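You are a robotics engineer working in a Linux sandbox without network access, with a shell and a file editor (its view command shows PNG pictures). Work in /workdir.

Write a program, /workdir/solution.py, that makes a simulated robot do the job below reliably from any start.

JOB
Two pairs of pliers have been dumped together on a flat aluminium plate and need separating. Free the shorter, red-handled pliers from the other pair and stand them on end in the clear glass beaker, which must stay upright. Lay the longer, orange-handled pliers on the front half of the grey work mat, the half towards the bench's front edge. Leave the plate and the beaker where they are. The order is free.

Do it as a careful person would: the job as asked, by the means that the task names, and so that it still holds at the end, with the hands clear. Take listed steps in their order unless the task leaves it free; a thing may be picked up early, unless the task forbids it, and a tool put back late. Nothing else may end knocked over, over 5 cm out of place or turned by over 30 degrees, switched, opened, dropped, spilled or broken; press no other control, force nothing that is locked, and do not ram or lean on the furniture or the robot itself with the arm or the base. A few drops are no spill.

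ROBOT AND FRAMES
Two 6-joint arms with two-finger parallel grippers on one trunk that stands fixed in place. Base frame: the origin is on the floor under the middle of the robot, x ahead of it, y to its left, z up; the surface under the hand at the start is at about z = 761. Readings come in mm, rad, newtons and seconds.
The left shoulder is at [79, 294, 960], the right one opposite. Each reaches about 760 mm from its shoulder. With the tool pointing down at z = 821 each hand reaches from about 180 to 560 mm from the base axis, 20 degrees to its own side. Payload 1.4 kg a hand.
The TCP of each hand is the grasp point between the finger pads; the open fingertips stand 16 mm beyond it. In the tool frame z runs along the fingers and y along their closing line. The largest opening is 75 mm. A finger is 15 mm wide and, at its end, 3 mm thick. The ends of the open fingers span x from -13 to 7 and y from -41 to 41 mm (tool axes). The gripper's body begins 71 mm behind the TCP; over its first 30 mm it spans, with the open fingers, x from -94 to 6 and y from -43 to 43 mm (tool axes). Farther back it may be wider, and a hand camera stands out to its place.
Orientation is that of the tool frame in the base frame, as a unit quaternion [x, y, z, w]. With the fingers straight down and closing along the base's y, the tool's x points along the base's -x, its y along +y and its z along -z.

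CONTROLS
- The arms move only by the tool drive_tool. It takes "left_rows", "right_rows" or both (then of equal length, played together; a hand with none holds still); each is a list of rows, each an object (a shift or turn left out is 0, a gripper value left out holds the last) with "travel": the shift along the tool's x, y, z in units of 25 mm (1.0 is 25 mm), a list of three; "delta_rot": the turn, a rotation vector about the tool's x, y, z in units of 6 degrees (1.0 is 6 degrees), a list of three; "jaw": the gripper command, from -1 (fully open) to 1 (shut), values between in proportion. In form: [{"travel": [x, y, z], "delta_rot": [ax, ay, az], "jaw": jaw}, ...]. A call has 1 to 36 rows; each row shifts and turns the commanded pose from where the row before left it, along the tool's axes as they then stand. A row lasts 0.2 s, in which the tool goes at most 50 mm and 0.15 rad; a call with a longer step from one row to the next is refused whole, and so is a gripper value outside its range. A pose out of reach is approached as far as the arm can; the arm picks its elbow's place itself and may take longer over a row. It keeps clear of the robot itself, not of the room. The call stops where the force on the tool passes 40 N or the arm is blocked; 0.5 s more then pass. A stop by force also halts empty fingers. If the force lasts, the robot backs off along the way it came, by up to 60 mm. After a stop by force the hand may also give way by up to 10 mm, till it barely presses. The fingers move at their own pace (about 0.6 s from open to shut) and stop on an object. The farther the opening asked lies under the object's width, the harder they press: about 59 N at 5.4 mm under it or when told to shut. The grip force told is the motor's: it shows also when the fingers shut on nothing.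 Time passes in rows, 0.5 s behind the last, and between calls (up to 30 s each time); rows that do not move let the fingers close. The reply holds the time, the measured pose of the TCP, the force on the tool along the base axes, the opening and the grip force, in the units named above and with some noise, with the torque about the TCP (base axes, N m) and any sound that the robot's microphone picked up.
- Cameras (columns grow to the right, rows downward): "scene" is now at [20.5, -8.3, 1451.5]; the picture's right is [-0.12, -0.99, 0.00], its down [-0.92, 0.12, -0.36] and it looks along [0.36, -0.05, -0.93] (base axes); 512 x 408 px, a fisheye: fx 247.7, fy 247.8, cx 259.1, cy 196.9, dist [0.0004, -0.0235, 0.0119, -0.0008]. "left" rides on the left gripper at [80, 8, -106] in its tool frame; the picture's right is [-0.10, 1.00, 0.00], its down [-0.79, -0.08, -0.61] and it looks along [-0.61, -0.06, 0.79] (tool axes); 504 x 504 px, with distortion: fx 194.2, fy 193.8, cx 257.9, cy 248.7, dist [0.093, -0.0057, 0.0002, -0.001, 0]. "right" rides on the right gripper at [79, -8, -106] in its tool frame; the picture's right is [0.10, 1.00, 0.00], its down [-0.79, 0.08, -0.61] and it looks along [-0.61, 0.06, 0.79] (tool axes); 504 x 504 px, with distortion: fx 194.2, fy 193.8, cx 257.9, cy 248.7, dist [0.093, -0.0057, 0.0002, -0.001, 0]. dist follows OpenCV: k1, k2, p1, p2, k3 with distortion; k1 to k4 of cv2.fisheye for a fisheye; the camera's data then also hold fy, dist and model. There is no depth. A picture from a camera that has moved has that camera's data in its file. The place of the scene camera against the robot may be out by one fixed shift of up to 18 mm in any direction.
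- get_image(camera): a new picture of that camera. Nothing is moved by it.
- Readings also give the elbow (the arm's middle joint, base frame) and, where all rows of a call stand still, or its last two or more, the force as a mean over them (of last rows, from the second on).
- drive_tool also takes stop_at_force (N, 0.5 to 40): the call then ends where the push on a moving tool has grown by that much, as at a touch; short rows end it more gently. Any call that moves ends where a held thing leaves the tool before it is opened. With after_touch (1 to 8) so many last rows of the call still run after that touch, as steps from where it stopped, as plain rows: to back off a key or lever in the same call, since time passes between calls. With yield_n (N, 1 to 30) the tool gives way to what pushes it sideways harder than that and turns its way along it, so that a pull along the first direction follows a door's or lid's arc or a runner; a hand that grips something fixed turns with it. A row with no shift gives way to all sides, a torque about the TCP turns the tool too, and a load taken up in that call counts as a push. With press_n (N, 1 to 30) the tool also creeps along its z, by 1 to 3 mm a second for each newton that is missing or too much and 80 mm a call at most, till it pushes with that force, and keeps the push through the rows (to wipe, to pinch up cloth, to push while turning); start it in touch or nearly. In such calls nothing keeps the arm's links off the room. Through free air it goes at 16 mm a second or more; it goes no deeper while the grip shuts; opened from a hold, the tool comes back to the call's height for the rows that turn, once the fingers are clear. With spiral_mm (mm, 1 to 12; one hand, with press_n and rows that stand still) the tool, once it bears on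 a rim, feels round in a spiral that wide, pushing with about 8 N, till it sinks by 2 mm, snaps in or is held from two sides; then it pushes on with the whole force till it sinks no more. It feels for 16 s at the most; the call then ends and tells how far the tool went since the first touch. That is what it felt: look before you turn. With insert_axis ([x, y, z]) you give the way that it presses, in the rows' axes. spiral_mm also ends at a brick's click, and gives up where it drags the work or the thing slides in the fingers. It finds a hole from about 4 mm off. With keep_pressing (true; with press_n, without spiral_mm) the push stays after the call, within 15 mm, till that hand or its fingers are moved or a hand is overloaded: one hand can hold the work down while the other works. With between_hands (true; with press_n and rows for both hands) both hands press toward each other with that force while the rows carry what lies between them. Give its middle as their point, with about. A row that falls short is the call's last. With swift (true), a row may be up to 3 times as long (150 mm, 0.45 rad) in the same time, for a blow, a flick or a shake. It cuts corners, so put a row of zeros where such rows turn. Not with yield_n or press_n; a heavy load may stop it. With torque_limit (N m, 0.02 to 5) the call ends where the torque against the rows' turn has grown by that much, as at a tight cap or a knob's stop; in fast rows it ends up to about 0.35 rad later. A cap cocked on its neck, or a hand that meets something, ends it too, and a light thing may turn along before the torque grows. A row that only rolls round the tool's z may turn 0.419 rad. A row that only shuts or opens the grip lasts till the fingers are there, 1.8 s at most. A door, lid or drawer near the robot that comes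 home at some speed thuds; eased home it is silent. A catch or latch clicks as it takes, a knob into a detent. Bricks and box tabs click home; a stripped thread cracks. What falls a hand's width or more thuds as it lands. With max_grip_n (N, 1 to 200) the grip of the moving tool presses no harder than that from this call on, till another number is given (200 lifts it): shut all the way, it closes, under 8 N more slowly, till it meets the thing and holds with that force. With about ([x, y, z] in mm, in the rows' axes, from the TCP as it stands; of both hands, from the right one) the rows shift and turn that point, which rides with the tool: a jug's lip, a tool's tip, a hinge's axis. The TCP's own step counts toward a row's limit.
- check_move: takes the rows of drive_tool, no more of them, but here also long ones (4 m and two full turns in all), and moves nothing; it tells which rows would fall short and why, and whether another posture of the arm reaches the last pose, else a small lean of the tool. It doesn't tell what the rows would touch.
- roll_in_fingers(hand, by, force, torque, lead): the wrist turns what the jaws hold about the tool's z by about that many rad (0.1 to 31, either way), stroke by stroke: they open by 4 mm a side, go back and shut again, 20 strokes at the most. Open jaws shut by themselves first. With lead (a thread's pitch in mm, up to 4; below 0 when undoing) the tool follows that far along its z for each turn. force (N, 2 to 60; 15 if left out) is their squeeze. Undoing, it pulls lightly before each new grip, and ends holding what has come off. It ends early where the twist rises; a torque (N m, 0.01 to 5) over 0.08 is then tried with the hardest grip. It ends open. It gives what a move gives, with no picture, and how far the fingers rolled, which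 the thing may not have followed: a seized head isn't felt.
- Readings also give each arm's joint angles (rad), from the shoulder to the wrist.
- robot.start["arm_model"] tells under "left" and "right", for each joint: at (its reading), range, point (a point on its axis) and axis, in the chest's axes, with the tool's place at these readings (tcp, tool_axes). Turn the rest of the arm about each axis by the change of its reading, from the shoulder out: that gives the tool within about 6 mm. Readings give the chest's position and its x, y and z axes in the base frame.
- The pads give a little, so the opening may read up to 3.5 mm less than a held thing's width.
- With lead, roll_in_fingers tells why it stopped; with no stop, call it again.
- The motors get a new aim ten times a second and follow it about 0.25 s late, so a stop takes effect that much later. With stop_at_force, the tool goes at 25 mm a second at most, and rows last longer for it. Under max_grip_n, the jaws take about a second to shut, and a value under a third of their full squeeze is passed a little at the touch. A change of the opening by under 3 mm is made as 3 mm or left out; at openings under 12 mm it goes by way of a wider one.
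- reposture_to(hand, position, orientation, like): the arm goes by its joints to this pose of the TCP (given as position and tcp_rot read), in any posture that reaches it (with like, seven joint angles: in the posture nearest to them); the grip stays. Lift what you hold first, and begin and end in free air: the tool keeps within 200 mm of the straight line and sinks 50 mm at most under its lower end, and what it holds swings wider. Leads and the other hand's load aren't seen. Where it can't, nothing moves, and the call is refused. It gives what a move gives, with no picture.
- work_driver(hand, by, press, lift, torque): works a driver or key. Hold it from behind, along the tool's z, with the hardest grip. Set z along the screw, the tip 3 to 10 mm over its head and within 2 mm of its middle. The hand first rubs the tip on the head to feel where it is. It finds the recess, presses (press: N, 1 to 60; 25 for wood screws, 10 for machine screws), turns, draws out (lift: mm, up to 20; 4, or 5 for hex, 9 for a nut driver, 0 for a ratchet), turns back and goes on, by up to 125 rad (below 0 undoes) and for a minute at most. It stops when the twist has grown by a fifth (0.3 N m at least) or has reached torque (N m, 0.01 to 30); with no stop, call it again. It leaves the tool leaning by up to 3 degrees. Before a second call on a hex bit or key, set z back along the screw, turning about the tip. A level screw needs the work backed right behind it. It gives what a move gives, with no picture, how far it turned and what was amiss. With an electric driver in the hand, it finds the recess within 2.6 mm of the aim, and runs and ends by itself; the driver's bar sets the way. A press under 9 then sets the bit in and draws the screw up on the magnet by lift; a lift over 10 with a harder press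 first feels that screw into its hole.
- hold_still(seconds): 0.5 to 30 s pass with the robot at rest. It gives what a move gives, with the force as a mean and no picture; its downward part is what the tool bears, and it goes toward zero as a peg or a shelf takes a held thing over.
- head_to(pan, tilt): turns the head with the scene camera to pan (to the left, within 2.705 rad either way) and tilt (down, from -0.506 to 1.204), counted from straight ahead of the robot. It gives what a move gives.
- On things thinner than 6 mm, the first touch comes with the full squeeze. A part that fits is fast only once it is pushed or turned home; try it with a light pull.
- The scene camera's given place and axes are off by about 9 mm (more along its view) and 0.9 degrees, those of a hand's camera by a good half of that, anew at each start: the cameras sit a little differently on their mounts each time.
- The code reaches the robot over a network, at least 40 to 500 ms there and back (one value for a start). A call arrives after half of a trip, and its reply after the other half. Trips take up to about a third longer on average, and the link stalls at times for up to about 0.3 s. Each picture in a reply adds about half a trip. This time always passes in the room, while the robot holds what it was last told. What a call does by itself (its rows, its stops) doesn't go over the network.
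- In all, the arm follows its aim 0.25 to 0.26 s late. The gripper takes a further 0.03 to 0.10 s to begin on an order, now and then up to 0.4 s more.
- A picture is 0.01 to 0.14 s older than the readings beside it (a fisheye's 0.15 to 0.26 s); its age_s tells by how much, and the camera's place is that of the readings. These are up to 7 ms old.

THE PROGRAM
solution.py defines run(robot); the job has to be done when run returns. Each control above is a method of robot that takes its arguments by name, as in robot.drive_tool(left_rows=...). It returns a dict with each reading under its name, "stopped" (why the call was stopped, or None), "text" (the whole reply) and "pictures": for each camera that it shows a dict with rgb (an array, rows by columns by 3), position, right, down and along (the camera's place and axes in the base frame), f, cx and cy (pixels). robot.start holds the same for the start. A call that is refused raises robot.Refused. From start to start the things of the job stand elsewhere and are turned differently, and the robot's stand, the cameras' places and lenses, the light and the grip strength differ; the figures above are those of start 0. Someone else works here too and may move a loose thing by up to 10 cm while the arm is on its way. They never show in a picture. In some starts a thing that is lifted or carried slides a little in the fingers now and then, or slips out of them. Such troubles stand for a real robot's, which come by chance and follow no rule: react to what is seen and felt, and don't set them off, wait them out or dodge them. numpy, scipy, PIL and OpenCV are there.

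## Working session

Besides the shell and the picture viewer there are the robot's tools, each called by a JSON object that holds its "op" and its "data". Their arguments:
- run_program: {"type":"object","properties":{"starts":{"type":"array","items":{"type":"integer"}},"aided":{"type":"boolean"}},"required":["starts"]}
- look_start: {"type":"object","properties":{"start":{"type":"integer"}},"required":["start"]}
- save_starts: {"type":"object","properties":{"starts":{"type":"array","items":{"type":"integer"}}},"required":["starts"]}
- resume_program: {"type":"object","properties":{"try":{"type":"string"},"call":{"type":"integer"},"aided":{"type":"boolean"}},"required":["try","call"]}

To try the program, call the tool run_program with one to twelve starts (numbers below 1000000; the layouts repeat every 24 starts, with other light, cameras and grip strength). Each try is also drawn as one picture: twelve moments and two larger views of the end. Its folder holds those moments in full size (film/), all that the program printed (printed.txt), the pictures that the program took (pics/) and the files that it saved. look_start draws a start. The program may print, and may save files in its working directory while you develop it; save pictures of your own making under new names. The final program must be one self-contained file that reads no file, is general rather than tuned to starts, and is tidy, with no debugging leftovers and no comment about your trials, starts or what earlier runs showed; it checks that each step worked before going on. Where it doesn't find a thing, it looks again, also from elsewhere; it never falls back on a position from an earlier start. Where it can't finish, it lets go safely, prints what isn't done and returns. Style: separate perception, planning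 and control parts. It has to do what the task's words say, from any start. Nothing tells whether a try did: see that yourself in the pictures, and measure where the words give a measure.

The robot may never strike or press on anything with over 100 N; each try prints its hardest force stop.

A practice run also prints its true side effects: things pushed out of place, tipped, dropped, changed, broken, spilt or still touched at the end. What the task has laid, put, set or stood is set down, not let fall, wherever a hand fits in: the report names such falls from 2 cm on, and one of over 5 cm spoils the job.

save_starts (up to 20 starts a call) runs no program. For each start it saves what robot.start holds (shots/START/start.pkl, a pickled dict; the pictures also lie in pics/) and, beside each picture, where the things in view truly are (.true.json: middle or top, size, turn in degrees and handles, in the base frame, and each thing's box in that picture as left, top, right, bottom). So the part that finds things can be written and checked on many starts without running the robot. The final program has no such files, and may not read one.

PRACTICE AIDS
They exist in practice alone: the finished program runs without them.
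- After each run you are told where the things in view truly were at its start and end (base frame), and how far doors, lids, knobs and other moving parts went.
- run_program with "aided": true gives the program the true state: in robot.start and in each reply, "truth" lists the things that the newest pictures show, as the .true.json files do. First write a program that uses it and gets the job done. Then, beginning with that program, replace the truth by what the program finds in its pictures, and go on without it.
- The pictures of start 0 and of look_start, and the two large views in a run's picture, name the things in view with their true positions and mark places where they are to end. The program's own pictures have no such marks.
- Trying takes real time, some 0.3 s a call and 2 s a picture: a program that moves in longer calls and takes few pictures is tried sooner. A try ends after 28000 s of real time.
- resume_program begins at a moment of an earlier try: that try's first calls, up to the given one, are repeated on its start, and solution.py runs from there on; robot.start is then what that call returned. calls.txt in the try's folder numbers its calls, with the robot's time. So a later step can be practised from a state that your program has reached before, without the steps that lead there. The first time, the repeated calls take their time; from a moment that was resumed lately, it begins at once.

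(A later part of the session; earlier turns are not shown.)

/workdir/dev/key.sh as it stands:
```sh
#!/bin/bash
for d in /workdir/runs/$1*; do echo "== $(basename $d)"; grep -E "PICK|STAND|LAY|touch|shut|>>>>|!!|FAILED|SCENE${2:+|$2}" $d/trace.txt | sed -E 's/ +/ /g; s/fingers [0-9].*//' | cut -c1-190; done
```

View /workdir/dev/a.png

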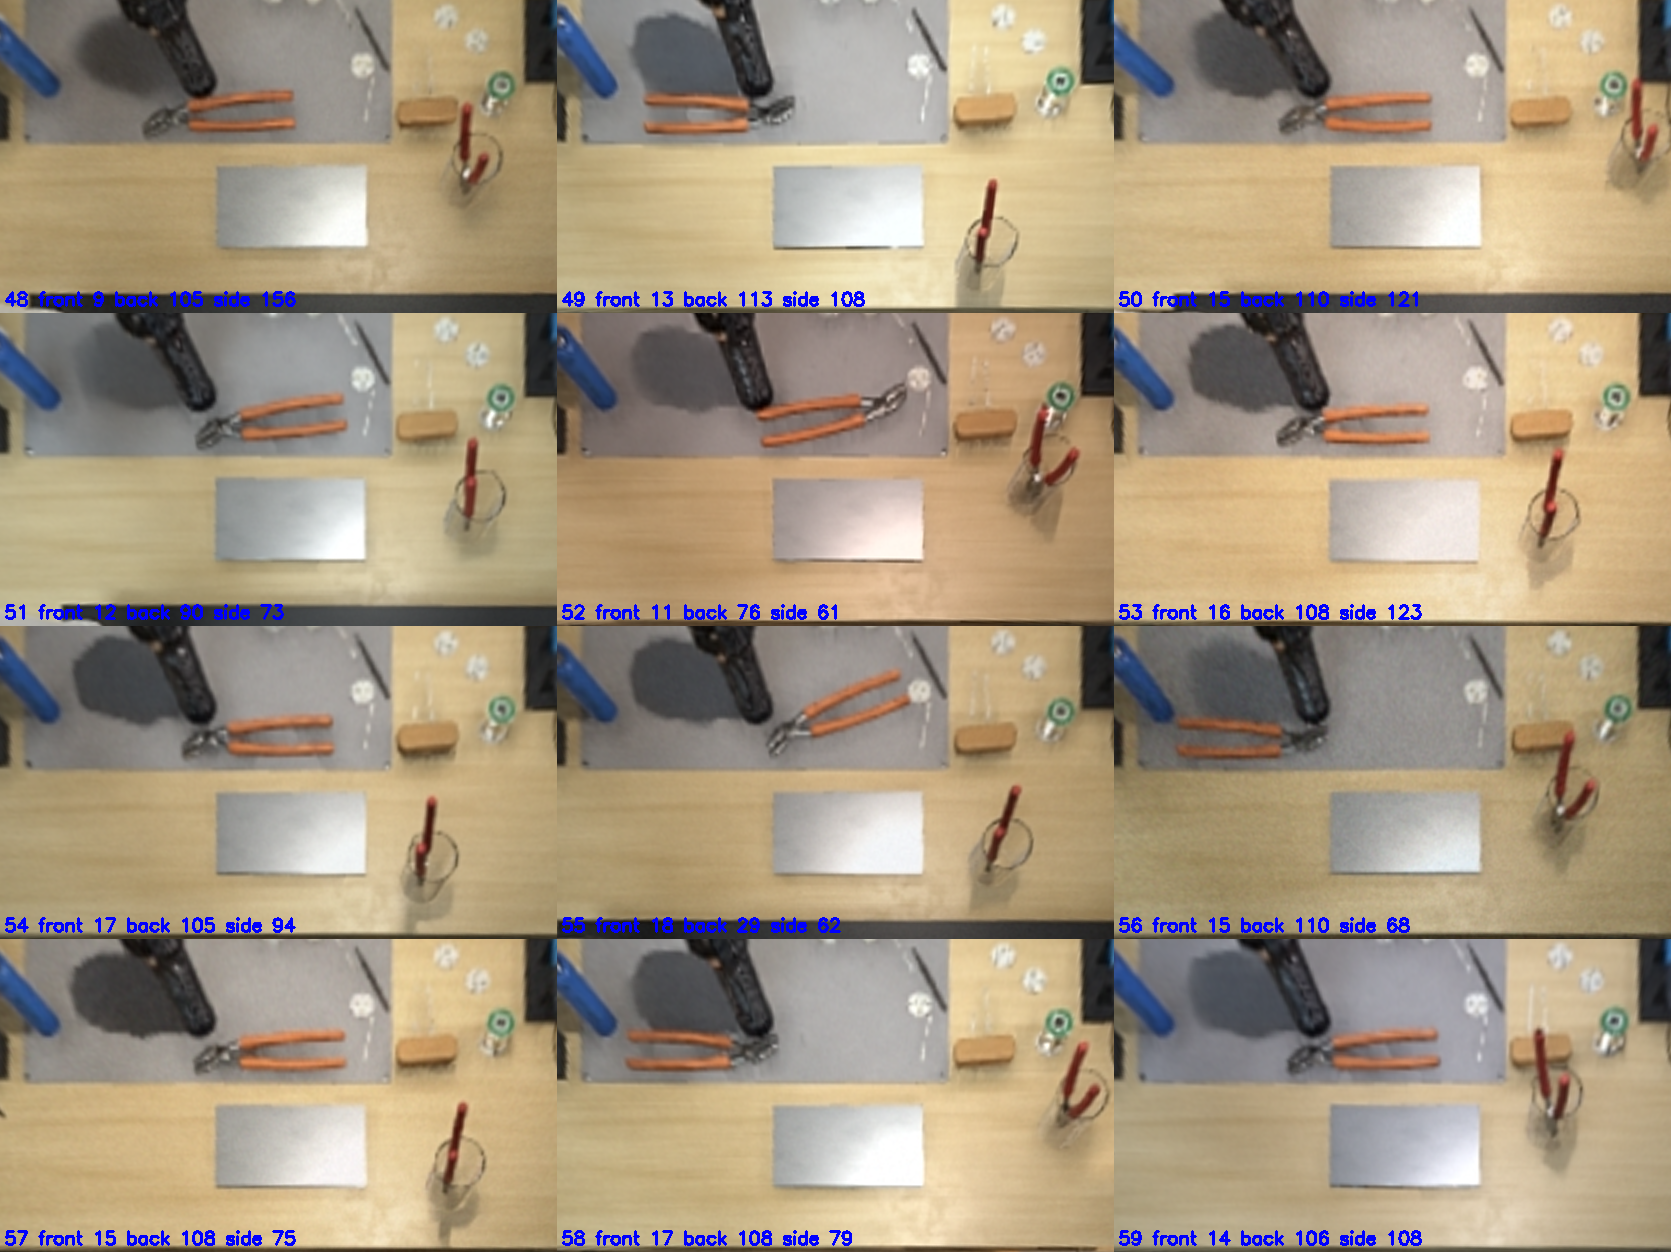

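{"op": "run_program", "data": {"starts": [60,61,62,63,64,65,66,67,68,69,70,71]}}

```text
start 60: the program ran to its end; ended at 177 s after 142 calls; force stops 0; side effects: none; picture: runs/032_start60/film.png
truly, at the start (base frame, mm): pliers middle [420.0, 85.0, 789.0], turned -91.0 degrees; beaker top [326.0, -238.0, 765.0], turned 119.0 degrees; water pump pliers middle [420.0, 79.0, 777.0], turned -90.0 degrees; grey work mat top [630.0, 215.0, 762.0], turned -90.0 degrees; lab beaker middle [327.0, -240.0, 808.0], turned 119.0 degrees; aluminium cooling plate middle [420.0, 80.0, 765.0], turned -90.0 degrees; nail brush middle [560.0, -135.0, 778.0], turned -85.0 degrees; solder spool middle [591.0, -246.0, 782.0], turned -60.0 degrees; big fan flashlight middle [623.0, 228.0, 882.0], turned 73.0 degrees; cotton swab middle [642.0, -144.0, 763.0], turned 4.0 degrees; cotton swab middle [646.0, -122.0, 763.0], turned -3.0 degrees; soldering iron middle [694.0, -330.0, 807.0], turned 0.0 degrees; led board middle [690.0, -220.0, 762.0], turned -10.0 degrees; led board middle [650.0, -35.0, 764.0], turned -90.0 degrees; soldering iron cord middle [593.0, -450.0, 767.0]; soldering iron stand middle [690.0, -330.0, 788.0], turned -90.0 degrees
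truly, at the end (base frame, mm): pliers middle [338.0, -232.0, 848.0], turned -99.0 degrees; water pump pliers middle [572.0, 302.0, 770.0], turned -92.0 degrees; grey work mat top [630.0, 215.0, 762.0], turned -90.0 degrees; lab beaker middle [327.0, -242.0, 808.0], turned 120.0 degrees; big fan flashlight middle [623.0, 228.0, 882.0], turned 73.0 degrees; battery cell middle [582.0, 556.0, 799.0], turned -90.0 degrees; battery pack middle [620.0, 475.0, 816.0], turned 60.0 degrees; soldering iron cord middle [593.0, -450.0, 767.0]; cell rack middle [565.0, 590.0, 776.0], turned -90.0 degrees; alcohol bottle cap middle [575.0, -685.0, 894.0], turned -80.0 degrees; solder spool middle [591.0, -246.0, 782.0], turned -60.0 degrees
truly, parts that move: fine tweezers arm turns from 0 (shut) to 2 (open) degrees: -0 at the start, -0 to -0 on the way, -0 at the end; big fan flashlight button slides from 0 (shut) to 1 (open) mm: -0 at the start, -0 to -0 on the way, -0 at the end; big fan flashlight cooling fan turns from 0 (shut) to 360 (open) degrees: -0 at the start, -0 to -0 on the way, -0 at the end; charger lid turns from 0 (shut) to 105 (open) degrees: -0 at the start, -0 to -0 on the way, -0 at the end; black tweezers arm turns from 0 (shut) to 4 (open) degrees: -0 at the start, -0 to -0 on the way, -0 at the end
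104 Setback: the orange pliers have slipped out of the fingers.
T 177

start 61: the program ran to its end; ended at 152 s after 119 calls; force stops 0; side effects: none; picture: runs/032_start61/film.png
truly, at the start (base frame, mm): pliers middle [370.0, 85.0, 789.0], turned -91.0 degrees; water pump pliers middle [370.0, 79.0, 777.0], turned -90.0 degrees; grey work mat top [580.0, 215.0, 762.0], turned -90.0 degrees; aluminium cooling plate middle [370.0, 80.0, 765.0], turned -90.0 degrees; big fan flashlight middle [573.0, 228.0, 882.0], turned 73.0 degrees; lab beaker middle [356.0, -254.0, 808.0], turned 32.0 degrees; big fan flashlight tail cap middle [574.0, 228.0, 772.0], turned 73.0 degrees; nail brush middle [510.0, -135.0, 778.0], turned -85.0 degrees; solder spool middle [541.0, -246.0, 782.0], turned -60.0 degrees; cotton swab middle [545.0, -45.0, 764.0], turned -10.0 degrees; led board middle [600.0, -35.0, 764.0], turned -90.0 degrees; cotton swab middle [592.0, -144.0, 763.0], turned 4.0 degrees; battery pack middle [570.0, 475.0, 816.0], turned 60.0 degrees; cotton swab middle [596.0, -122.0, 763.0], turned -3.0 degrees; solder spool middle [723.0, 109.0, 783.0], turned -113.0 degrees; fine tweezers arm middle [634.0, -54.0, 765.0], turned to -0.0 degrees (shut 0.0, open 2.0)
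truly, at the end (base frame, mm): pliers middle [367.0, -243.0, 850.0], turned -102.0 degrees; beaker top [359.0, -255.0, 765.0], turned 32.0 degrees; water pump pliers middle [518.0, 154.0, 770.0], turned 93.0 degrees; grey work mat top [580.0, 215.0, 762.0], turned -90.0 degrees; lab beaker middle [357.0, -256.0, 808.0], turned 32.0 degrees; big fan flashlight middle [573.0, 228.0, 882.0], turned 73.0 degrees; battery pack middle [570.0, 475.0, 816.0], turned 60.0 degrees; battery cell middle [532.0, 556.0, 799.0], turned -90.0 degrees; soldering iron cord middle [543.0, -450.0, 767.0]; alcohol bottle cap middle [525.0, -685.0, 894.0], turned -80.0 degrees; cell rack middle [515.0, 590.0, 776.0], turned -90.0 degrees; solder spool middle [541.0, -246.0, 782.0], turned -60.0 degrees; battery cell middle [532.0, 624.0, 799.0], turned -20.0 degrees; aluminium cooling plate middle [371.0, 79.0, 765.0], turned -90.0 degrees; alcohol bottle middle [525.0, -685.0, 830.0], turned -80.0 degrees; soldering iron middle [644.0, -330.0, 807.0], turned 0.0 degrees
truly, parts that move: fine tweezers arm turns from 0 (shut) to 2 (open) degrees: -0 at the start, -0 to -0 on the way, -0 at the end; big fan flashlight button slides from 0 (shut) to 1 (open) mm: -0 at the start, -0 to -0 on the way, -0 at the end; big fan flashlight cooling fan turns from 0 (shut) to 360 (open) degrees: -0 at the start, -0 to -0 on the way, -0 at the end; charger lid turns from 0 (shut) to 105 (open) degrees: -0 at the start, -0 to -0 on the way, -0 at the end
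T 152

start 62: the program ran to its end; ended at 169 s after 109 calls; force stops 0; side effects: none; picture: runs/032_start62/film.png
truly, at the start (base frame, mm): pliers middle [320.0, 85.0, 789.0], turned -91.0 degrees; water pump pliers middle [320.0, 79.0, 777.0], turned -90.0 degrees; grey work mat top [530.0, 215.0, 762.0], turned -90.0 degrees; big fan flashlight cooling fan middle [487.0, 239.0, 940.0], turned to -0.0 degrees (shut 0.0, open 360.0); big fan flashlight button middle [490.0, 238.0, 910.0], slid to -0.0 (shut 0.0, open 1.0); big fan flashlight middle [523.0, 228.0, 882.0], turned 73.0 degrees; lab beaker middle [350.0, -167.0, 808.0], turned -152.0 degrees; aluminium cooling plate middle [320.0, 80.0, 765.0], turned -90.0 degrees; big fan flashlight tail cap middle [524.0, 228.0, 772.0], turned 73.0 degrees; nail brush middle [460.0, -135.0, 778.0], turned -85.0 degrees; cotton swab middle [495.0, -45.0, 764.0], turned -10.0 degrees; solder spool middle [491.0, -246.0, 782.0], turned -60.0 degrees; battery pack middle [520.0, 475.0, 816.0], turned 60.0 degrees; cotton swab middle [542.0, -144.0, 763.0], turned 4.0 degrees; cotton swab middle [546.0, -122.0, 763.0], turned -3.0 degrees; led board middle [550.0, -35.0, 764.0], turned -90.0 degrees
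truly, at the end (base frame, mm): pliers middle [355.0, -159.0, 849.0], turned -103.0 degrees; beaker top [350.0, -172.0, 765.0], turned -152.0 degrees; water pump pliers middle [473.0, 118.0, 770.0], turned -86.0 degrees; grey work mat top [530.0, 215.0, 762.0], turned -90.0 degrees; big fan flashlight middle [523.0, 228.0, 882.0], turned 73.0 degrees; battery pack middle [520.0, 475.0, 816.0], turned 60.0 degrees; lab beaker middle [352.0, -171.0, 808.0], turned -152.0 degrees; battery cell middle [482.0, 556.0, 799.0], turned -90.0 degrees; soldering iron cord middle [493.0, -450.0, 767.0]; alcohol bottle cap middle [475.0, -685.0, 894.0], turned -80.0 degrees; cell rack middle [465.0, 590.0, 776.0], turned -90.0 degrees; solder spool middle [491.0, -246.0, 782.0], turned -60.0 degrees; battery cell middle [482.0, 624.0, 799.0], turned -20.0 degrees; soldering iron middle [594.0, -330.0, 807.0], turned 0.0 degrees; alcohol bottle middle [475.0, -685.0, 830.0], turned -80.0 degrees; solder station heat dial middle [579.0, -511.0, 795.0], turned to -120.0 degrees (shut -120.0, open 120.0)
truly, parts that move: big fan flashlight cooling fan turns from 0 (shut) to 360 (open) degrees: -0 at the start, -0 to -0 on the way, -0 at the end; big fan flashlight button slides from 0 (shut) to 1 (open) mm: -0 at the start, -0 to -0 on the way, -0 at the end; fine tweezers arm turns from 0 (shut) to 2 (open) degrees: -0 at the start, -0 to -0 on the way, -0 at the end; solder station heat dial turns from -120 (shut) to 120 (open) degrees: -120 at the start, -120 to -120 on the way, -120 at the end; charger lid turns from 0 (shut) to 105 (open) degrees: -0 at the start, -0 to -0 on the way, -0 at the end
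T 168

start 63: the program ran to its end; ended at 1616 s after 616 calls; force stops 0; side effects: none; picture: runs/032_start63/film.png
truly, at the start (base frame, mm): pliers middle [370.0, 35.0, 789.0], turned -91.0 degrees; water pump pliers middle [370.0, 29.0, 777.0], turned -90.0 degrees; grey work mat top [580.0, 165.0, 762.0], turned -90.0 degrees; lab beaker middle [355.0, -290.0, 808.0], turned -176.0 degrees; aluminium cooling plate middle [370.0, 30.0, 765.0], turned -90.0 degrees; battery cell middle [532.0, 506.0, 799.0], turned -90.0 degrees; nail brush middle [510.0, -185.0, 778.0], turned -85.0 degrees; cell rack middle [515.0, 540.0, 776.0], turned -90.0 degrees; battery pack middle [570.0, 425.0, 816.0], turned 60.0 degrees; cotton swab middle [545.0, -95.0, 764.0], turned -10.0 degrees; big fan flashlight cooling fan middle [537.0, 189.0, 940.0], turned to -0.0 degrees (shut 0.0, open 360.0); charger go key middle [606.0, 537.0, 797.0], slid to -0.0 (shut 0.0, open 2.0); cotton swab middle [592.0, -194.0, 763.0], turned 4.0 degrees; cotton swab middle [596.0, -172.0, 763.0], turned -3.0 degrees; screw dish middle [515.0, 680.0, 770.0], turned -90.0 degrees; led board middle [600.0, -85.0, 764.0], turned -90.0 degrees
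truly, at the end (base frame, mm): pliers middle [315.0, -176.0, 769.0], turned -13.0 degrees; beaker top [353.0, -290.0, 765.0], turned -176.0 degrees; water pump pliers middle [466.0, 55.0, 770.0], turned -90.0 degrees; grey work mat top [580.0, 165.0, 762.0], turned -90.0 degrees; lab beaker middle [355.0, -290.0, 808.0], turned -176.0 degrees; battery cell middle [532.0, 506.0, 799.0], turned -90.0 degrees; battery pack middle [570.0, 425.0, 816.0], turned 60.0 degrees; cell rack middle [515.0, 540.0, 776.0], turned -90.0 degrees; solder spool middle [541.0, -296.0, 782.0], turned -60.0 degrees; battery cell middle [532.0, 574.0, 799.0], turned -20.0 degrees; soldering iron cord middle [543.0, -500.0, 767.0]; big fan flashlight middle [573.0, 178.0, 882.0], turned 73.0 degrees; nail brush middle [510.0, -185.0, 778.0], turned -85.0 degrees; soldering iron middle [644.0, -380.0, 807.0], turned 0.0 degrees; charger lid middle [638.0, 580.0, 871.0], turned to -0.0 degrees (shut 0.0, open 105.0)
truly, parts that move: big fan flashlight cooling fan turns from 0 (shut) to 360 (open) degrees: -0 at the start, -0 to -0 on the way, -0 at the end; charger go key slides from 0 (shut) to 2 (open) mm: -0 at the start, -0 to -0 on the way, -0 at the end; fine tweezers arm turns from 0 (shut) to 2 (open) degrees: -0 at the start, -0 to -0 on the way, -0 at the end; charger lid turns from 0 (shut) to 105 (open) degrees: -0 at the start, -0 to -0 on the way, -0 at the end; big fan flashlight button slides from 0 (shut) to 1 (open) mm: -0 at the start, -0 to -0 on the way, -0 at the end
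y were.
403 Setback: the right arm was stopped: out of reach.
436 Setback: the right arm was stopped: out of reach.
469 Setback: the right arm was stopped: out of reach.
501 Setback: the right arm was stopped: out of reach.
534 Setback: the right arm was stopped: out of reach.
567 Setback: the right arm was stopped: out of reach.
600 Setback: the right arm was stopped: out of reach.
632 Setback: the right arm was stopped: out of reach.
664 Setback: the right arm was stopped: out of reach.
696 Setback: the right arm was stopped: out of reach.
728 Setback: the right arm was stopped: out of reach.
760 Setback: the right arm was stopped: out of reach.
793 Setback: the right arm was stopped: out of reach.
826 Setback: the right arm was stopped: out of reach.
859 Setback: the right arm was stopped: out of reach.
891 Setback: the right arm was stopped: out of reach.
923 Setback: the right arm was stopped: out of reach.
978 Setback: the orange pliers have slipped out of the fingers.
1028 Setback: the orange pliers have slipped out of the fingers.
1055 Setback: the orange pliers are not where they were.
1079 Setback: the orange pliers are not where they were.
1104 Setback: the orange pliers are not where they were.
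1128 Setback: the orange pliers are not where they were.
1152 Setback: the orange pliers are not where they were.
1176 Setback: the orange pliers are not where they were.
1201 Setback: the orange pliers are not where they were.
1226 Setback: the orange pliers are not where they were.
1252 Setback: the orange pliers are not where they were.
1277 Setback: the orange pliers are not where they were.
1303 Setback: the orange pliers are not where they were.
1327 Setback: the orange pliers are not where they were.
1352 Setback: the orange pliers are not where they were.
1377 Setback: the orange pliers are not where they were.
1402 Setback: the orange pliers are not where they were.
1428 Setback: the orange pliers are not where they were.
1453 Setback: the orange pliers are not where they were.
1479 Setback: the orange pliers are not where they were.
1503 Setback: the orange pliers are not where they were.
1528 Setback: the orange pliers are not where they were.
1554 Setback: the orange pliers are not where they were.
1579 Setback: the orange pliers are not where they were.
1605 Setback: the orange pliers are not where they were.
1616 Not done: the red pliers do not stand in the beaker.
1616 Not done: the orange pliers do not lie on the mat's front half.
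T 1616

start 64: the program ran to its end; ended at 171 s after 111 calls; force stops 0; side effects: none; picture: runs/032_start64/film.png
truly, at the start (base frame, mm): pliers middle [420.0, 35.0, 789.0], turned -91.0 degrees; beaker top [444.0, -166.0, 765.0], turned -94.0 degrees; water pump pliers middle [420.0, 29.0, 777.0], turned -90.0 degrees; grey work mat top [630.0, 165.0, 762.0], turned -90.0 degrees; lab beaker middle [444.0, -164.0, 808.0], turned -94.0 degrees; aluminium cooling plate middle [420.0, 30.0, 765.0], turned -90.0 degrees; big fan flashlight button middle [590.0, 188.0, 910.0], slid to -0.0 (shut 0.0, open 1.0); nail brush middle [560.0, -185.0, 778.0], turned -85.0 degrees; big fan flashlight middle [623.0, 178.0, 882.0], turned 73.0 degrees; cotton swab middle [595.0, -95.0, 764.0], turned -10.0 degrees; solder spool middle [591.0, -296.0, 782.0], turned -60.0 degrees; big fan flashlight tail cap middle [624.0, 178.0, 772.0], turned 73.0 degrees; cotton swab middle [642.0, -194.0, 763.0], turned 4.0 degrees; cotton swab middle [646.0, -172.0, 763.0], turned -3.0 degrees; led board middle [650.0, -85.0, 764.0], turned -90.0 degrees; fine tweezers arm middle [684.0, -104.0, 765.0], turned to -0.0 degrees (shut 0.0, open 2.0)
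truly, at the end (base frame, mm): pliers middle [458.0, -158.0, 851.0], turned -92.0 degrees; beaker top [445.0, -168.0, 765.0], turned -95.0 degrees; water pump pliers middle [566.0, 238.0, 770.0], turned -93.0 degrees; grey work mat top [630.0, 165.0, 762.0], turned -90.0 degrees; lab beaker middle [445.0, -166.0, 808.0], turned -95.0 degrees; battery cell middle [582.0, 506.0, 799.0], turned -90.0 degrees; cell rack middle [565.0, 540.0, 776.0], turned -90.0 degrees; battery pack middle [620.0, 425.0, 816.0], turned 60.0 degrees; battery cell middle [582.0, 574.0, 799.0], turned -20.0 degrees; solder spool middle [591.0, -296.0, 782.0], turned -60.0 degrees; soldering iron cord middle [593.0, -500.0, 767.0]; big fan flashlight middle [623.0, 178.0, 882.0], turned 73.0 degrees
truly, parts that move: big fan flashlight button slides from 0 (shut) to 1 (open) mm: -0 at the start, -0 to -0 on the way, -0 at the end; fine tweezers arm turns from 0 (shut) to 2 (open) degrees: -0 at the start, -0 to -0 on the way, -0 at the end; big fan flashlight cooling fan turns from 0 (shut) to 360 (open) degrees: -0 at the start, -0 to -0 on the way, -0 at the end; charger lid turns from 0 (shut) to 105 (open) degrees: -0 at the start, -0 to -0 on the way, -0 at the end; black tweezers arm turns from 0 (shut) to 4 (open) degrees: -0 at the start, -0 to -0 on the way, -0 at the end
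T 170

start 65: the program ran to its end; ended at 156 s after 108 calls; force stops 0; side effects: none; picture: runs/032_start65/film.png
truly, at the start (base frame, mm): pliers middle [370.0, 135.0, 789.0], turned -91.0 degrees; water pump pliers middle [370.0, 129.0, 777.0], turned -90.0 degrees; grey work mat top [580.0, 265.0, 762.0], turned -90.0 degrees; aluminium cooling plate middle [370.0, 130.0, 765.0], turned -90.0 degrees; lab beaker middle [347.0, -266.0, 808.0], turned -26.0 degrees; big fan flashlight middle [573.0, 278.0, 882.0], turned 73.0 degrees; nail brush middle [510.0, -85.0, 778.0], turned -85.0 degrees; solder spool middle [541.0, -196.0, 782.0], turned -60.0 degrees; big fan flashlight tail cap middle [574.0, 278.0, 772.0], turned 73.0 degrees; cotton swab middle [545.0, 5.0, 764.0], turned -10.0 degrees; cotton swab middle [592.0, -94.0, 763.0], turned 4.0 degrees; cotton swab middle [596.0, -72.0, 763.0], turned -3.0 degrees; led board middle [600.0, 15.0, 764.0], turned -90.0 degrees; soldering iron middle [644.0, -280.0, 807.0], turned 0.0 degrees; led board middle [640.0, -170.0, 762.0], turned -10.0 degrees; fine tweezers arm middle [634.0, -4.0, 765.0], turned to -0.0 degrees (shut 0.0, open 2.0)
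truly, at the end (base frame, mm): pliers middle [361.0, -257.0, 850.0], turned -95.0 degrees; water pump pliers middle [525.0, 198.0, 770.0], turned 95.0 degrees; grey work mat top [580.0, 265.0, 762.0], turned -90.0 degrees; lab beaker middle [348.0, -267.0, 808.0], turned -26.0 degrees; big fan flashlight middle [573.0, 278.0, 882.0], turned 73.0 degrees; alcohol bottle cap middle [525.0, -635.0, 894.0], turned -80.0 degrees; soldering iron cord middle [543.0, -400.0, 767.0]; battery pack middle [570.0, 525.0, 816.0], turned 60.0 degrees; battery cell middle [532.0, 606.0, 799.0], turned -90.0 degrees; alcohol bottle middle [525.0, -635.0, 830.0], turned -80.0 degrees; aluminium cooling plate middle [371.0, 130.0, 765.0], turned -90.0 degrees; cell rack middle [515.0, 640.0, 776.0], turned -90.0 degrees; solder spool middle [541.0, -196.0, 782.0], turned -60.0 degrees; battery cell middle [532.0, 674.0, 799.0], turned -20.0 degrees; big fan flashlight tail cap middle [574.0, 278.0, 772.0], turned 73.0 degrees; soldering iron middle [644.0, -280.0, 807.0], turned 0.0 degrees
truly, parts that move: fine tweezers arm turns from 0 (shut) to 2 (open) degrees: -0 at the start, -0 to -0 on the way, -0 at the end; solder station heat dial turns from -120 (shut) to 120 (open) degrees: -120 at the start, -120 to -120 on the way, -120 at the end; big fan flashlight button slides from 0 (shut) to 1 (open) mm: -0 at the start, -0 to -0 on the way, -0 at the end; big fan flashlight cooling fan turns from 0 (shut) to 360 (open) degrees: -0 at the start, -0 to -0 on the way, -0 at the end; solder station power switch turns from -12 (shut) to 12 (open) degrees: -12 at the start, -12 to -12 on the way, -12 at the end
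T 156

start 66: the program ran to its end; ended at 184 s after 108 calls; force stops 0; side effects: none; picture: runs/032_start66/film.png
truly, at the start (base frame, mm): pliers middle [370.0, 85.0, 789.0], turned -91.0 degrees; beaker top [338.0, -186.0, 765.0], turned 27.0 degrees; water pump pliers middle [370.0, 79.0, 777.0], turned -90.0 degrees; grey work mat top [580.0, 215.0, 762.0], turned -90.0 degrees; lab beaker middle [336.0, -187.0, 808.0], turned 27.0 degrees; nail brush middle [510.0, -135.0, 778.0], turned -85.0 degrees; aluminium cooling plate middle [370.0, 80.0, 765.0], turned -90.0 degrees; big fan flashlight button middle [540.0, 238.0, 910.0], slid to -0.0 (shut 0.0, open 1.0); big fan flashlight middle [573.0, 228.0, 882.0], turned 73.0 degrees; cotton swab middle [545.0, -45.0, 764.0], turned -10.0 degrees; solder spool middle [541.0, -246.0, 782.0], turned -60.0 degrees; cotton swab middle [592.0, -144.0, 763.0], turned 4.0 degrees; cotton swab middle [596.0, -122.0, 763.0], turned -3.0 degrees; led board middle [600.0, -35.0, 764.0], turned -90.0 degrees; fine tweezers arm middle [634.0, -54.0, 765.0], turned to -0.0 degrees (shut 0.0, open 2.0); big fan flashlight tail cap middle [574.0, 228.0, 772.0], turned 73.0 degrees
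truly, at the end (base frame, mm): pliers middle [353.0, -185.0, 851.0], turned -116.0 degrees; beaker top [339.0, -190.0, 765.0], turned 27.0 degrees; water pump pliers middle [520.0, 160.0, 770.0], turned 93.0 degrees; grey work mat top [580.0, 215.0, 762.0], turned -90.0 degrees; lab beaker middle [338.0, -191.0, 808.0], turned 27.0 degrees; big fan flashlight middle [573.0, 228.0, 882.0], turned 73.0 degrees; battery pack middle [570.0, 475.0, 816.0], turned 60.0 degrees; battery cell middle [532.0, 556.0, 799.0], turned -90.0 degrees; soldering iron cord middle [543.0, -450.0, 767.0]; cell rack middle [515.0, 590.0, 776.0], turned -90.0 degrees; solder spool middle [541.0, -246.0, 782.0], turned -60.0 degrees; battery cell middle [532.0, 624.0, 799.0], turned -20.0 degrees; soldering iron middle [644.0, -330.0, 807.0], turned 0.0 degrees; alcohol bottle middle [525.0, -685.0, 830.0], turned -80.0 degrees; aluminium cooling plate middle [370.0, 80.0, 765.0], turned -90.0 degrees
truly, parts that move: big fan flashlight button slides from 0 (shut) to 1 (open) mm: -0 at the start, -0 to -0 on the way, -0 at the end; fine tweezers arm turns from 0 (shut) to 2 (open) degrees: -0 at the start, -0 to -0 on the way, -0 at the end; big fan flashlight cooling fan turns from 0 (shut) to 360 (open) degrees: -0 at the start, -0 to -0 on the way, -0 at the end
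T 184

start 67: the program ran to its end; ended at 228 s after 157 calls; force stops 0; side effects: none; picture: runs/032_start67/film.png
truly, at the start (base frame, mm): pliers middle [320.0, 135.0, 789.0], turned -91.0 degrees; beaker top [291.0, -134.0, 765.0], turned 101.0 degrees; water pump pliers middle [320.0, 129.0, 777.0], turned -90.0 degrees; grey work mat top [530.0, 265.0, 762.0], turned -90.0 degrees; lab beaker middle [291.0, -136.0, 808.0], turned 101.0 degrees; big fan flashlight button middle [490.0, 288.0, 910.0], slid to -0.0 (shut 0.0, open 1.0); big fan flashlight middle [523.0, 278.0, 882.0], turned 73.0 degrees; aluminium cooling plate middle [320.0, 130.0, 765.0], turned -90.0 degrees; nail brush middle [460.0, -85.0, 778.0], turned -85.0 degrees; big fan flashlight tail cap middle [524.0, 278.0, 772.0], turned 73.0 degrees; cotton swab middle [495.0, 5.0, 764.0], turned -10.0 degrees; solder spool middle [491.0, -196.0, 782.0], turned -60.0 degrees; cotton swab middle [542.0, -94.0, 763.0], turned 4.0 degrees; cotton swab middle [546.0, -72.0, 763.0], turned -3.0 degrees; led board middle [550.0, 15.0, 764.0], turned -90.0 degrees; fine tweezers arm middle [584.0, -4.0, 765.0], turned to -0.0 degrees (shut 0.0, open 2.0)
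truly, at the end (base frame, mm): pliers middle [308.0, -134.0, 850.0], turned -180.0 degrees; beaker top [295.0, -142.0, 765.0], turned 113.0 degrees; water pump pliers middle [468.0, 185.0, 770.0], turned 93.0 degrees; grey work mat top [530.0, 265.0, 762.0], turned -90.0 degrees; big fan flashlight middle [523.0, 278.0, 882.0], turned 73.0 degrees; lab beaker middle [296.0, -143.0, 808.0], turned 113.0 degrees; alcohol bottle cap middle [475.0, -635.0, 894.0], turned -80.0 degrees; soldering iron cord middle [493.0, -400.0, 767.0]; battery pack middle [520.0, 525.0, 816.0], turned 60.0 degrees; battery cell middle [482.0, 606.0, 799.0], turned -90.0 degrees; alcohol bottle middle [475.0, -635.0, 830.0], turned -80.0 degrees; aluminium cooling plate middle [321.0, 130.0, 765.0], turned -90.0 degrees; big fan flashlight tail cap middle [524.0, 278.0, 772.0], turned 73.0 degrees; solder spool middle [491.0, -196.0, 782.0], turned -60.0 degrees; soldering iron middle [594.0, -280.0, 807.0], turned 0.0 degrees; cell rack middle [465.0, 640.0, 776.0], turned -90.0 degrees
truly, parts that move: big fan flashlight button slides from 0 (shut) to 1 (open) mm: -0 at the start, -0 to -0 on the way, -0 at the end; fine tweezers arm turns from 0 (shut) to 2 (open) degrees: -0 at the start, -0 to -0 on the way, -0 at the end; solder station heat dial turns from -120 (shut) to 120 (open) degrees: -120 at the start, -120 to -120 on the way, -120 at the end; big fan flashlight cooling fan turns from 0 (shut) to 360 (open) degrees: -0 at the start, -0 to -0 on the way, -0 at the end
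98 Setback: the orange pliers are not where they were.
T 228

start 68: the program ran to its end; ended at 182 s after 129 calls; force stops 0; side effects: none; picture: runs/032_start68/film.png
truly, at the start (base frame, mm): pliers middle [370.0, 35.0, 789.0], turned -91.0 degrees; beaker top [289.0, -189.0, 765.0], turned 118.0 degrees; water pump pliers middle [370.0, 29.0, 777.0], turned -90.0 degrees; grey work mat top [580.0, 165.0, 762.0], turned -90.0 degrees; big fan flashlight button middle [540.0, 188.0, 910.0], slid to -0.0 (shut 0.0, open 1.0); lab beaker middle [290.0, -191.0, 808.0], turned 118.0 degrees; big fan flashlight middle [573.0, 178.0, 882.0], turned 73.0 degrees; aluminium cooling plate middle [370.0, 30.0, 765.0], turned -90.0 degrees; big fan flashlight tail cap middle [574.0, 178.0, 772.0], turned 73.0 degrees; nail brush middle [510.0, -185.0, 778.0], turned -85.0 degrees; cotton swab middle [545.0, -95.0, 764.0], turned -10.0 degrees; battery pack middle [570.0, 425.0, 816.0], turned 60.0 degrees; solder spool middle [541.0, -296.0, 782.0], turned -60.0 degrees; cotton swab middle [592.0, -194.0, 763.0], turned 4.0 degrees; cotton swab middle [596.0, -172.0, 763.0], turned -3.0 degrees; led board middle [600.0, -85.0, 764.0], turned -90.0 degrees
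truly, at the end (base frame, mm): pliers middle [304.0, -189.0, 851.0], turned -136.0 degrees; beaker top [289.0, -190.0, 765.0], turned 118.0 degrees; water pump pliers middle [513.0, 205.0, 770.0], turned -92.0 degrees; grey work mat top [580.0, 165.0, 762.0], turned -90.0 degrees; lab beaker middle [290.0, -191.0, 808.0], turned 118.0 degrees; battery cell middle [532.0, 506.0, 799.0], turned -90.0 degrees; battery pack middle [570.0, 425.0, 816.0], turned 60.0 degrees; cell rack middle [515.0, 540.0, 776.0], turned -90.0 degrees; battery cell middle [532.0, 574.0, 799.0], turned -20.0 degrees; solder spool middle [541.0, -296.0, 782.0], turned -60.0 degrees; soldering iron cord middle [543.0, -500.0, 767.0]; big fan flashlight middle [573.0, 178.0, 882.0], turned 73.0 degrees; nail brush middle [510.0, -185.0, 778.0], turned -85.0 degrees; soldering iron middle [644.0, -380.0, 807.0], turned 0.0 degrees; charger lid middle [638.0, 580.0, 871.0], turned to -0.0 degrees (shut 0.0, open 105.0)
truly, parts that move: big fan flashlight button slides from 0 (shut) to 1 (open) mm: -0 at the start, -0 to -0 on the way, -0 at the end; charger go key slides from 0 (shut) to 2 (open) mm: -0 at the start, -0 to -0 on the way, -0 at the end; charger lid turns from 0 (shut) to 105 (open) degrees: -0 at the start, -0 to -0 on the way, -0 at the end; fine tweezers arm turns from 0 (shut) to 2 (open) degrees: -0 at the start, -0 to -0 on the way, -0 at the end; big fan flashlight cooling fan turns from 0 (shut) to 360 (open) degrees: -0 at the start, -0 to -0 on the way, -0 at the end
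T 182

start 69: the program ran to its end; ended at 323 s after 232 calls; force stops 0; side effects: none; picture: runs/032_start69/film.png
truly, at the start (base frame, mm): pliers middle [370.0, 85.0, 789.0], turned -91.0 degrees; beaker top [407.0, -186.0, 765.0], turned 86.0 degrees; water pump pliers middle [370.0, 79.0, 777.0], turned -90.0 degrees; grey work mat top [580.0, 215.0, 762.0], turned -90.0 degrees; lab beaker middle [407.0, -188.0, 808.0], turned 86.0 degrees; aluminium cooling plate middle [370.0, 80.0, 765.0], turned -90.0 degrees; big fan flashlight middle [573.0, 228.0, 882.0], turned 73.0 degrees; nail brush middle [510.0, -135.0, 778.0], turned -85.0 degrees; cotton swab middle [545.0, -45.0, 764.0], turned -10.0 degrees; big fan flashlight tail cap middle [574.0, 228.0, 772.0], turned 73.0 degrees; solder spool middle [541.0, -246.0, 782.0], turned -60.0 degrees; cotton swab middle [592.0, -144.0, 763.0], turned 4.0 degrees; cotton swab middle [596.0, -122.0, 763.0], turned -3.0 degrees; led board middle [600.0, -35.0, 764.0], turned -90.0 degrees; fine tweezers arm middle [634.0, -54.0, 765.0], turned to -0.0 degrees (shut 0.0, open 2.0)
truly, at the end (base frame, mm): pliers middle [422.0, -190.0, 851.0], turned 175.0 degrees; beaker top [407.0, -187.0, 765.0], turned 86.0 degrees; water pump pliers middle [521.0, 142.0, 770.0], turned 92.0 degrees; grey work mat top [580.0, 215.0, 762.0], turned -90.0 degrees; lab beaker middle [407.0, -189.0, 808.0], turned 86.0 degrees; big fan flashlight middle [573.0, 228.0, 882.0], turned 73.0 degrees; battery pack middle [570.0, 475.0, 816.0], turned 60.0 degrees; battery cell middle [532.0, 556.0, 799.0], turned -90.0 degrees; soldering iron cord middle [543.0, -450.0, 767.0]; cell rack middle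 [515.0, 590.0, 776.0], turned -90.0 degrees; alcohol bottle cap middle [525.0, -685.0, 894.0], turned -80.0 degrees; solder spool middle [541.0, -246.0, 782.0], turned -60.0 degrees; battery cell middle [532.0, 624.0, 799.0], turned -20.0 degrees; aluminium cooling plate middle [371.0, 79.0, 765.0], turned -90.0 degrees; soldering iron middle [644.0, -330.0, 807.0], turned 0.0 degrees; alcohol bottle middle [525.0, -685.0, 830.0], turned -80.0 degrees
truly, parts that move: fine tweezers arm turns from 0 (shut) to 2 (open) degrees: -0 at the start, -0 to -0 on the way, -0 at the end; big fan flashlight button slides from 0 (shut) to 1 (open) mm: -0 at the start, -0 to -0 on the way, -0 at the end; big fan flashlight cooling fan turns from 0 (shut) to 360 (open) degrees: -0 at the start, -0 to -0 on the way, -0 at the end; charger lid turns from 0 (shut) to 105 (open) degrees: -0 at the start, -0 to -0 on the way, -0 at the end
36 Setback: the red pliers have slipped out of the fingers.
215 Setback: the orange pliers have slipped out of the fingers.
248 Setback: the orange pliers have slipped out of the fingers.
T 322

start 70: the program ran to its end; ended at 256 s after 161 calls; force stops 0; side effects: none; picture: runs/032_start70/film.png
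truly, at the start (base frame, mm): pliers middle [420.0, 35.0, 789.0], turned -91.0 degrees; beaker top [333.0, -209.0, 765.0], turned 9.0 degrees; water pump pliers middle [420.0, 29.0, 777.0], turned -90.0 degrees; grey work mat top [630.0, 165.0, 762.0], turned -90.0 degrees; lab beaker middle [331.0, -209.0, 808.0], turned 9.0 degrees; aluminium cooling plate middle [420.0, 30.0, 765.0], turned -90.0 degrees; nail brush middle [560.0, -185.0, 778.0], turned -85.0 degrees; big fan flashlight button middle [590.0, 188.0, 910.0], slid to -0.0 (shut 0.0, open 1.0); big fan flashlight middle [623.0, 178.0, 882.0], turned 73.0 degrees; solder spool middle [591.0, -296.0, 782.0], turned -60.0 degrees; cotton swab middle [595.0, -95.0, 764.0], turned -10.0 degrees; cotton swab middle [642.0, -194.0, 763.0], turned 4.0 degrees; cotton swab middle [646.0, -172.0, 763.0], turned -3.0 degrees; big fan flashlight tail cap middle [624.0, 178.0, 772.0], turned 73.0 degrees; led board middle [650.0, -85.0, 764.0], turned -90.0 degrees; fine tweezers arm middle [684.0, -104.0, 765.0], turned to -0.0 degrees (shut 0.0, open 2.0)
truly, at the end (base frame, mm): pliers middle [344.0, -201.0, 849.0], turned -108.0 degrees; beaker top [334.0, -212.0, 765.0], turned 9.0 degrees; water pump pliers middle [561.0, 190.0, 770.0], turned -92.0 degrees; grey work mat top [630.0, 165.0, 762.0], turned -90.0 degrees; lab beaker middle [332.0, -212.0, 808.0], turned 9.0 degrees; battery cell middle [582.0, 506.0, 799.0], turned -90.0 degrees; cell rack middle [565.0, 540.0, 776.0], turned -90.0 degrees; battery pack middle [620.0, 425.0, 816.0], turned 60.0 degrees; battery cell middle [582.0, 574.0, 799.0], turned -20.0 degrees; solder spool middle [591.0, -296.0, 782.0], turned -60.0 degrees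; soldering iron cord middle [593.0, -500.0, 767.0]; big fan flashlight middle [623.0, 178.0, 882.0], turned 73.0 degrees
truly, parts that move: big fan flashlight button slides from 0 (shut) to 1 (open) mm: -0 at the start, -0 to -0 on the way, -0 at the end; fine tweezers arm turns from 0 (shut) to 2 (open) degrees: -0 at the start, -0 to -0 on the way, -0 at the end; big fan flashlight cooling fan turns from 0 (shut) to 360 (open) degrees: -0 at the start, -0 to -0 on the way, -0 at the end; charger go key slides from 0 (shut) to 2 (open) mm: -0 at the start, -0 to -0 on the way, -0 at the end
109 Setback: the orange pliers are not where they were.
T 256

start 71: the program ran to its end; ended at 216 s after 162 calls; force stops 0; side effects: none; picture: runs/032_start71/film.png
truly, at the start (base frame, mm): pliers middle [420.0, 35.0, 789.0], turned -91.0 degrees; beaker top [395.0, -165.0, 765.0], turned -118.0 degrees; water pump pliers middle [420.0, 29.0, 777.0], turned -90.0 degrees; grey work mat top [630.0, 165.0, 762.0], turned -90.0 degrees; lab beaker middle [396.0, -164.0, 808.0], turned -118.0 degrees; big fan flashlight button middle [590.0, 188.0, 910.0], slid to -0.0 (shut 0.0, open 1.0); aluminium cooling plate middle [420.0, 30.0, 765.0], turned -90.0 degrees; big fan flashlight middle [623.0, 178.0, 882.0], turned 73.0 degrees; big fan flashlight tail cap middle [624.0, 178.0, 772.0], turned 73.0 degrees; nail brush middle [560.0, -185.0, 778.0], turned -85.0 degrees; cotton swab middle [595.0, -95.0, 764.0], turned -10.0 degrees; solder spool middle [591.0, -296.0, 782.0], turned -60.0 degrees; battery pack middle [620.0, 425.0, 816.0], turned 60.0 degrees; cotton swab middle [642.0, -194.0, 763.0], turned 4.0 degrees; cotton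 swab middle [646.0, -172.0, 763.0], turned -3.0 degrees; led board middle [650.0, -85.0, 764.0], turned -90.0 degrees
truly, at the end (base frame, mm): pliers middle [402.0, -151.0, 848.0], turned -88.0 degrees; beaker top [396.0, -167.0, 765.0], turned -118.0 degrees; water pump pliers middle [569.0, 279.0, 770.0], turned -92.0 degrees; grey work mat top [630.0, 165.0, 762.0], turned -90.0 degrees; lab beaker middle [396.0, -165.0, 808.0], turned -118.0 degrees; battery cell middle [582.0, 506.0, 799.0], turned -90.0 degrees; cell rack middle [565.0, 540.0, 776.0], turned -90.0 degrees; battery pack middle [620.0, 425.0, 816.0], turned 60.0 degrees; solder spool middle [591.0, -296.0, 782.0], turned -60.0 degrees; battery cell middle [582.0, 574.0, 799.0], turned -20.0 degrees; soldering iron cord middle [593.0, -500.0, 767.0]; big fan flashlight middle [623.0, 178.0, 882.0], turned 73.0 degrees
truly, parts that move: big fan flashlight button slides from 0 (shut) to 1 (open) mm: -0 at the start, -0 to -0 on the way, -0 at the end; fine tweezers arm turns from 0 (shut) to 2 (open) degrees: -0 at the start, -0 to -0 on the way, -0 at the end; big fan flashlight cooling fan turns from 0 (shut) to 360 (open) degrees: -0 at the start, -0 to -0 on the way, -0 at the end; charger lid turns from 0 (shut) to 105 (open) degrees: -0 at the start, -0 to -0 on the way, -0 at the end
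98 Setback: the orange pliers are not where they were.
T 216
```

```bash
cd /workdir; dev/key.sh 032_start63 | cut -c1-250 | head -75
```

```text
== 032_start63
 7.9 #3 SCENE plate [367.8 41.8] rim [ 355.8 -278. ] stands False {'orange': [371, 82, 776, -89, 0, 76], 'red': [379, 83, 788, -91, 1, 94]}
 7.9 PICK red ['handles', 'finish'] ('1.00', 'left', 12, 1, 25, -4.5, 75)
 16.5 PICK red ['handles', 'finish'] ('0.83', 'left', 12, 1, 25, -5.5, 75)
 36.0 shut 52.2 
 38.6 !! drive_tool stopped in row 7 (left hand): the held thing left the tool; the commanded pose is now the measured one | []
 38.6 >>>> Setback: the red pliers have slipped out of the fingers.
 44.9 #8 SCENE plate [368.3 41.8] rim [ 355.5 -277.8] stands False {'orange': [373, 77, 774, 91, -1, 68], 'red': [363, 87, 785, -88, -2, 92]}
 44.9 PICK red ['handles', 'finish'] ('0.86', 'left', 4, 1, 30, 7.0, 75)
 56.6 #9 near FAILED 26/39 [372.4 73.5 774.2] [86.8 -0.7 -1. ] splay -0.6
 56.6 PICK red ['handles', 'finish'] None
 56.6 PICK red ['handles', 'put_aside'] None
 56.6 PICK red ['joint', 'put_aside'] ('0.60', 'left', 82, -1, 3, -4.7, 37)
 56.6 PICK red ['head', 'put_aside'] ('0.69', 'left', 96, -1, 3, -3.0, 33)
 69.1 #10 near FAILED 17/21 [372.7 71.6 774.3] [87.2 -0.7 -1. ] splay -0.5
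 69.1 PICK red ['handles', 'finish'] None
 69.1 PICK red ['handles', 'put_aside'] ('0.30', 'left', 46, -1, -10, 7.5, 75)
 69.1 PICK red ['joint', 'put_aside'] ('0.60', 'left', 81, -1, 6, -3.4, 57)
 69.1 PICK red ['head', 'put_aside'] ('0.72', 'left', 95, -1, 6, -3.4, 55)
 89.1 shut 25.4 
 93.5 !! drive_tool stopped in row 5 (left hand): the held thing left the tool; the commanded pose is now the measured one | []
 93.5 >>>> Setback: the red pliers have slipped out of the fingers.
101.9 #14 SCENE plate [368.5 42. ] rim [ 355.7 -277.8] stands False {'orange': [374, 84, 775, -90, 0, 88], 'red': [352, 68, 786, -83, 2, 94]}
101.9 PICK red ['handles', 'finish'] ('0.30', 'left', -36, 1, 25, 0.0, 72)
111.4 PICK red ['handles', 'finish'] ('0.03', 'left', -36, 1, 25, 0.0, 68)
111.4 PICK red ['handles', 'put_aside'] ('0.03', 'left', -36, 1, 25, 0.0, 68)
111.4 PICK red ['joint', 'put_aside'] ('0.22', 'left', 82, -1, -19, 6.5, 59)
111.4 PICK red ['head', 'put_aside'] ('0.30', 'left', 96, -1, -19, 6.8, 56)
123.9 #16 near FAILED 15/17 [370.6 79.3 774.8] [-88.2 -1.1 -0.4] splay 0.4
123.9 PICK red ['handles', 'finish'] ('0.30', 'left', -36, 1, 25, 0.0, 67)
153.8 >>>> Setback: the fingers do not get round the red pliers.
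166.0 #21 SCENE plate [368.6 41.6] rim [ 355.7 -277.9] stands False {'orange': [374, 83, 775, -90, 0, 86], 'red': [351, 67, 786, -82, 2, 94]}
166.0 PICK red ['handles', 'finish'] ('0.29', 'left', -36, 1, 25, 0.0, 72)
166.0 PICK red ['handles', 'put_aside'] ('0.49', 'right', 12, 1, 0, 4.2, 75)
166.0 PICK red ['joint', 'put_aside'] ('0.60', 'right', 82, -1, 31, 7.0, 56)
166.0 PICK red ['head', 'put_aside'] ('0.51', 'right', 96, -1, 13, 7.0, 55)
174.6 PICK red ['handles', 'finish'] None
174.6 PICK red ['handles', 'put_aside'] ('0.30', 'right', 30, 1, -22, 6.2, 75)
174.6 PICK red ['joint', 'put_aside'] ('0.60', 'right', 82, -1, 31, 7.0, 56)
174.6 PICK red ['head', 'put_aside'] ('0.62', 'right', 96, -1, 31, 7.0, 55)
185.7 shut 24.3 
189.9 !! drive_tool stopped in row 6 (right hand): the held thing left the tool; the commanded pose is now the measured one | []
189.9 >>>> Setback: the red pliers have slipped out of the fingers.
196.0 #26 SCENE plate [368.6 41.7] rim [ 355.8 -277.8] stands False {'orange': [372, 83, 775, -89, 1, 86], 'red': [350, 27, 785, -74, 1, 94]}
196.0 PICK red ['handles', 'finish'] ('0.38', 'right', 12, 1, 12, 5.5, 75)
196.0 PICK red ['handles', 'put_aside'] ('0.53', 'right', 12, 1, 0, 5.2, 75)
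196.0 PICK red ['joint', 'put_aside'] ('0.30', 'left', 82, -1, -22, 0.0, 37)
196.0 PICK red ['head', 'put_aside'] ('0.42', 'right', 106, -1, 25, 0.0, 36)
207.3 PICK red ['handles', 'finish'] ('0.54', 'right', 12, 1, 12, 5.7, 75)
207.3 PICK red ['handles', 'put_aside'] ('0.54', 'right', 12, 1, 12, 5.7, 75)
207.3 PICK red ['joint', 'put_aside'] ('0.41', 'right', 82, -1, 29, 1.5, 37)
207.3 PICK red ['head', 'put_aside'] ('0.50', 'right', 106, -1, 29, 8.0, 49)
223.7 shut 24.0 
227.8 >>>> Setback: the red pliers have slipped out of the fingers.
229.0 !! drive_tool stopped in row 1 (right hand): the held thing left the tool; the commanded pose is now the measured one | []
229.0 >>>> Setback: the right arm was stopped: stopped in row 1 (right hand): the held thing left the tool; the commanded pose is now the measured one.
234.6 #31 SCENE plate [368.5 41.7] rim [ 355.8 -278.1] stands False {'orange': [371, 83, 776, -86, 1, 94], 'red': [377, -60, 779, -60, 2, 87]}
234.6 PICK red ['handles', 'finish'] ('0.74', 'right', 12, 1, 20, 3.0, 75)
234.6 PICK red ['handles', 'put_aside'] ('0.90', 'right', 12, 1, 12, 1.7, 75)
234.6 PICK red ['joint', 'put_aside'] ('0.35', 'right', 82, -1, -11, -0.0, 58)
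234.6 PICK red ['head', 'put_aside'] ('0.27', 'right', 96, -1, -11, -0.0, 56)
243.8 #32 near FAILED 0/1 [378.9 77.9 775.8] [-90. -0.8 -0.3] splay 0.8
243.8 PICK red ['handles', 'finish'] ('1.02', 'right', 12, 1, 25, 0.0, 75)
243.8 PICK red ['handles', 'put_aside'] ('1.02', 'right', 12, 1, 25, 0.0, 75)
243.8 PICK red ['joint', 'put_aside'] ('0.39', 'right', 82, -1, -12, 4.8, 58)
243.8 PICK red ['head', 'put_aside'] ('0.48', 'right', 96, -1, -12, 4.8, 56)
249.0 #33 plate FAILED 24/31
251.8 #34 plate FAILED 19/28
256.3 #35 plate FAILED 20/27
262.9 touch False F 3.9 tips z 761.9 lag [2.1 2.3 8.1]
264.6 shut 26.2 
268.8 #36 held FAILED 0/0 change [28. 4. 0.] [-0. 0. -0.] grip at [198.8 19.9 -1.6] splay 0.8
268.8 LAY 0.81 (array([ 359.6, -121.4, 774.7]), array([ 15., 0., -15.]))
279.9 #39 ground FAILED 19/49
293.2 touch True F 5.6 lowest z 772.5 ypr [ 15.7 -0.4 -16.2] lag [ 0.9 6.8 12. ]
```

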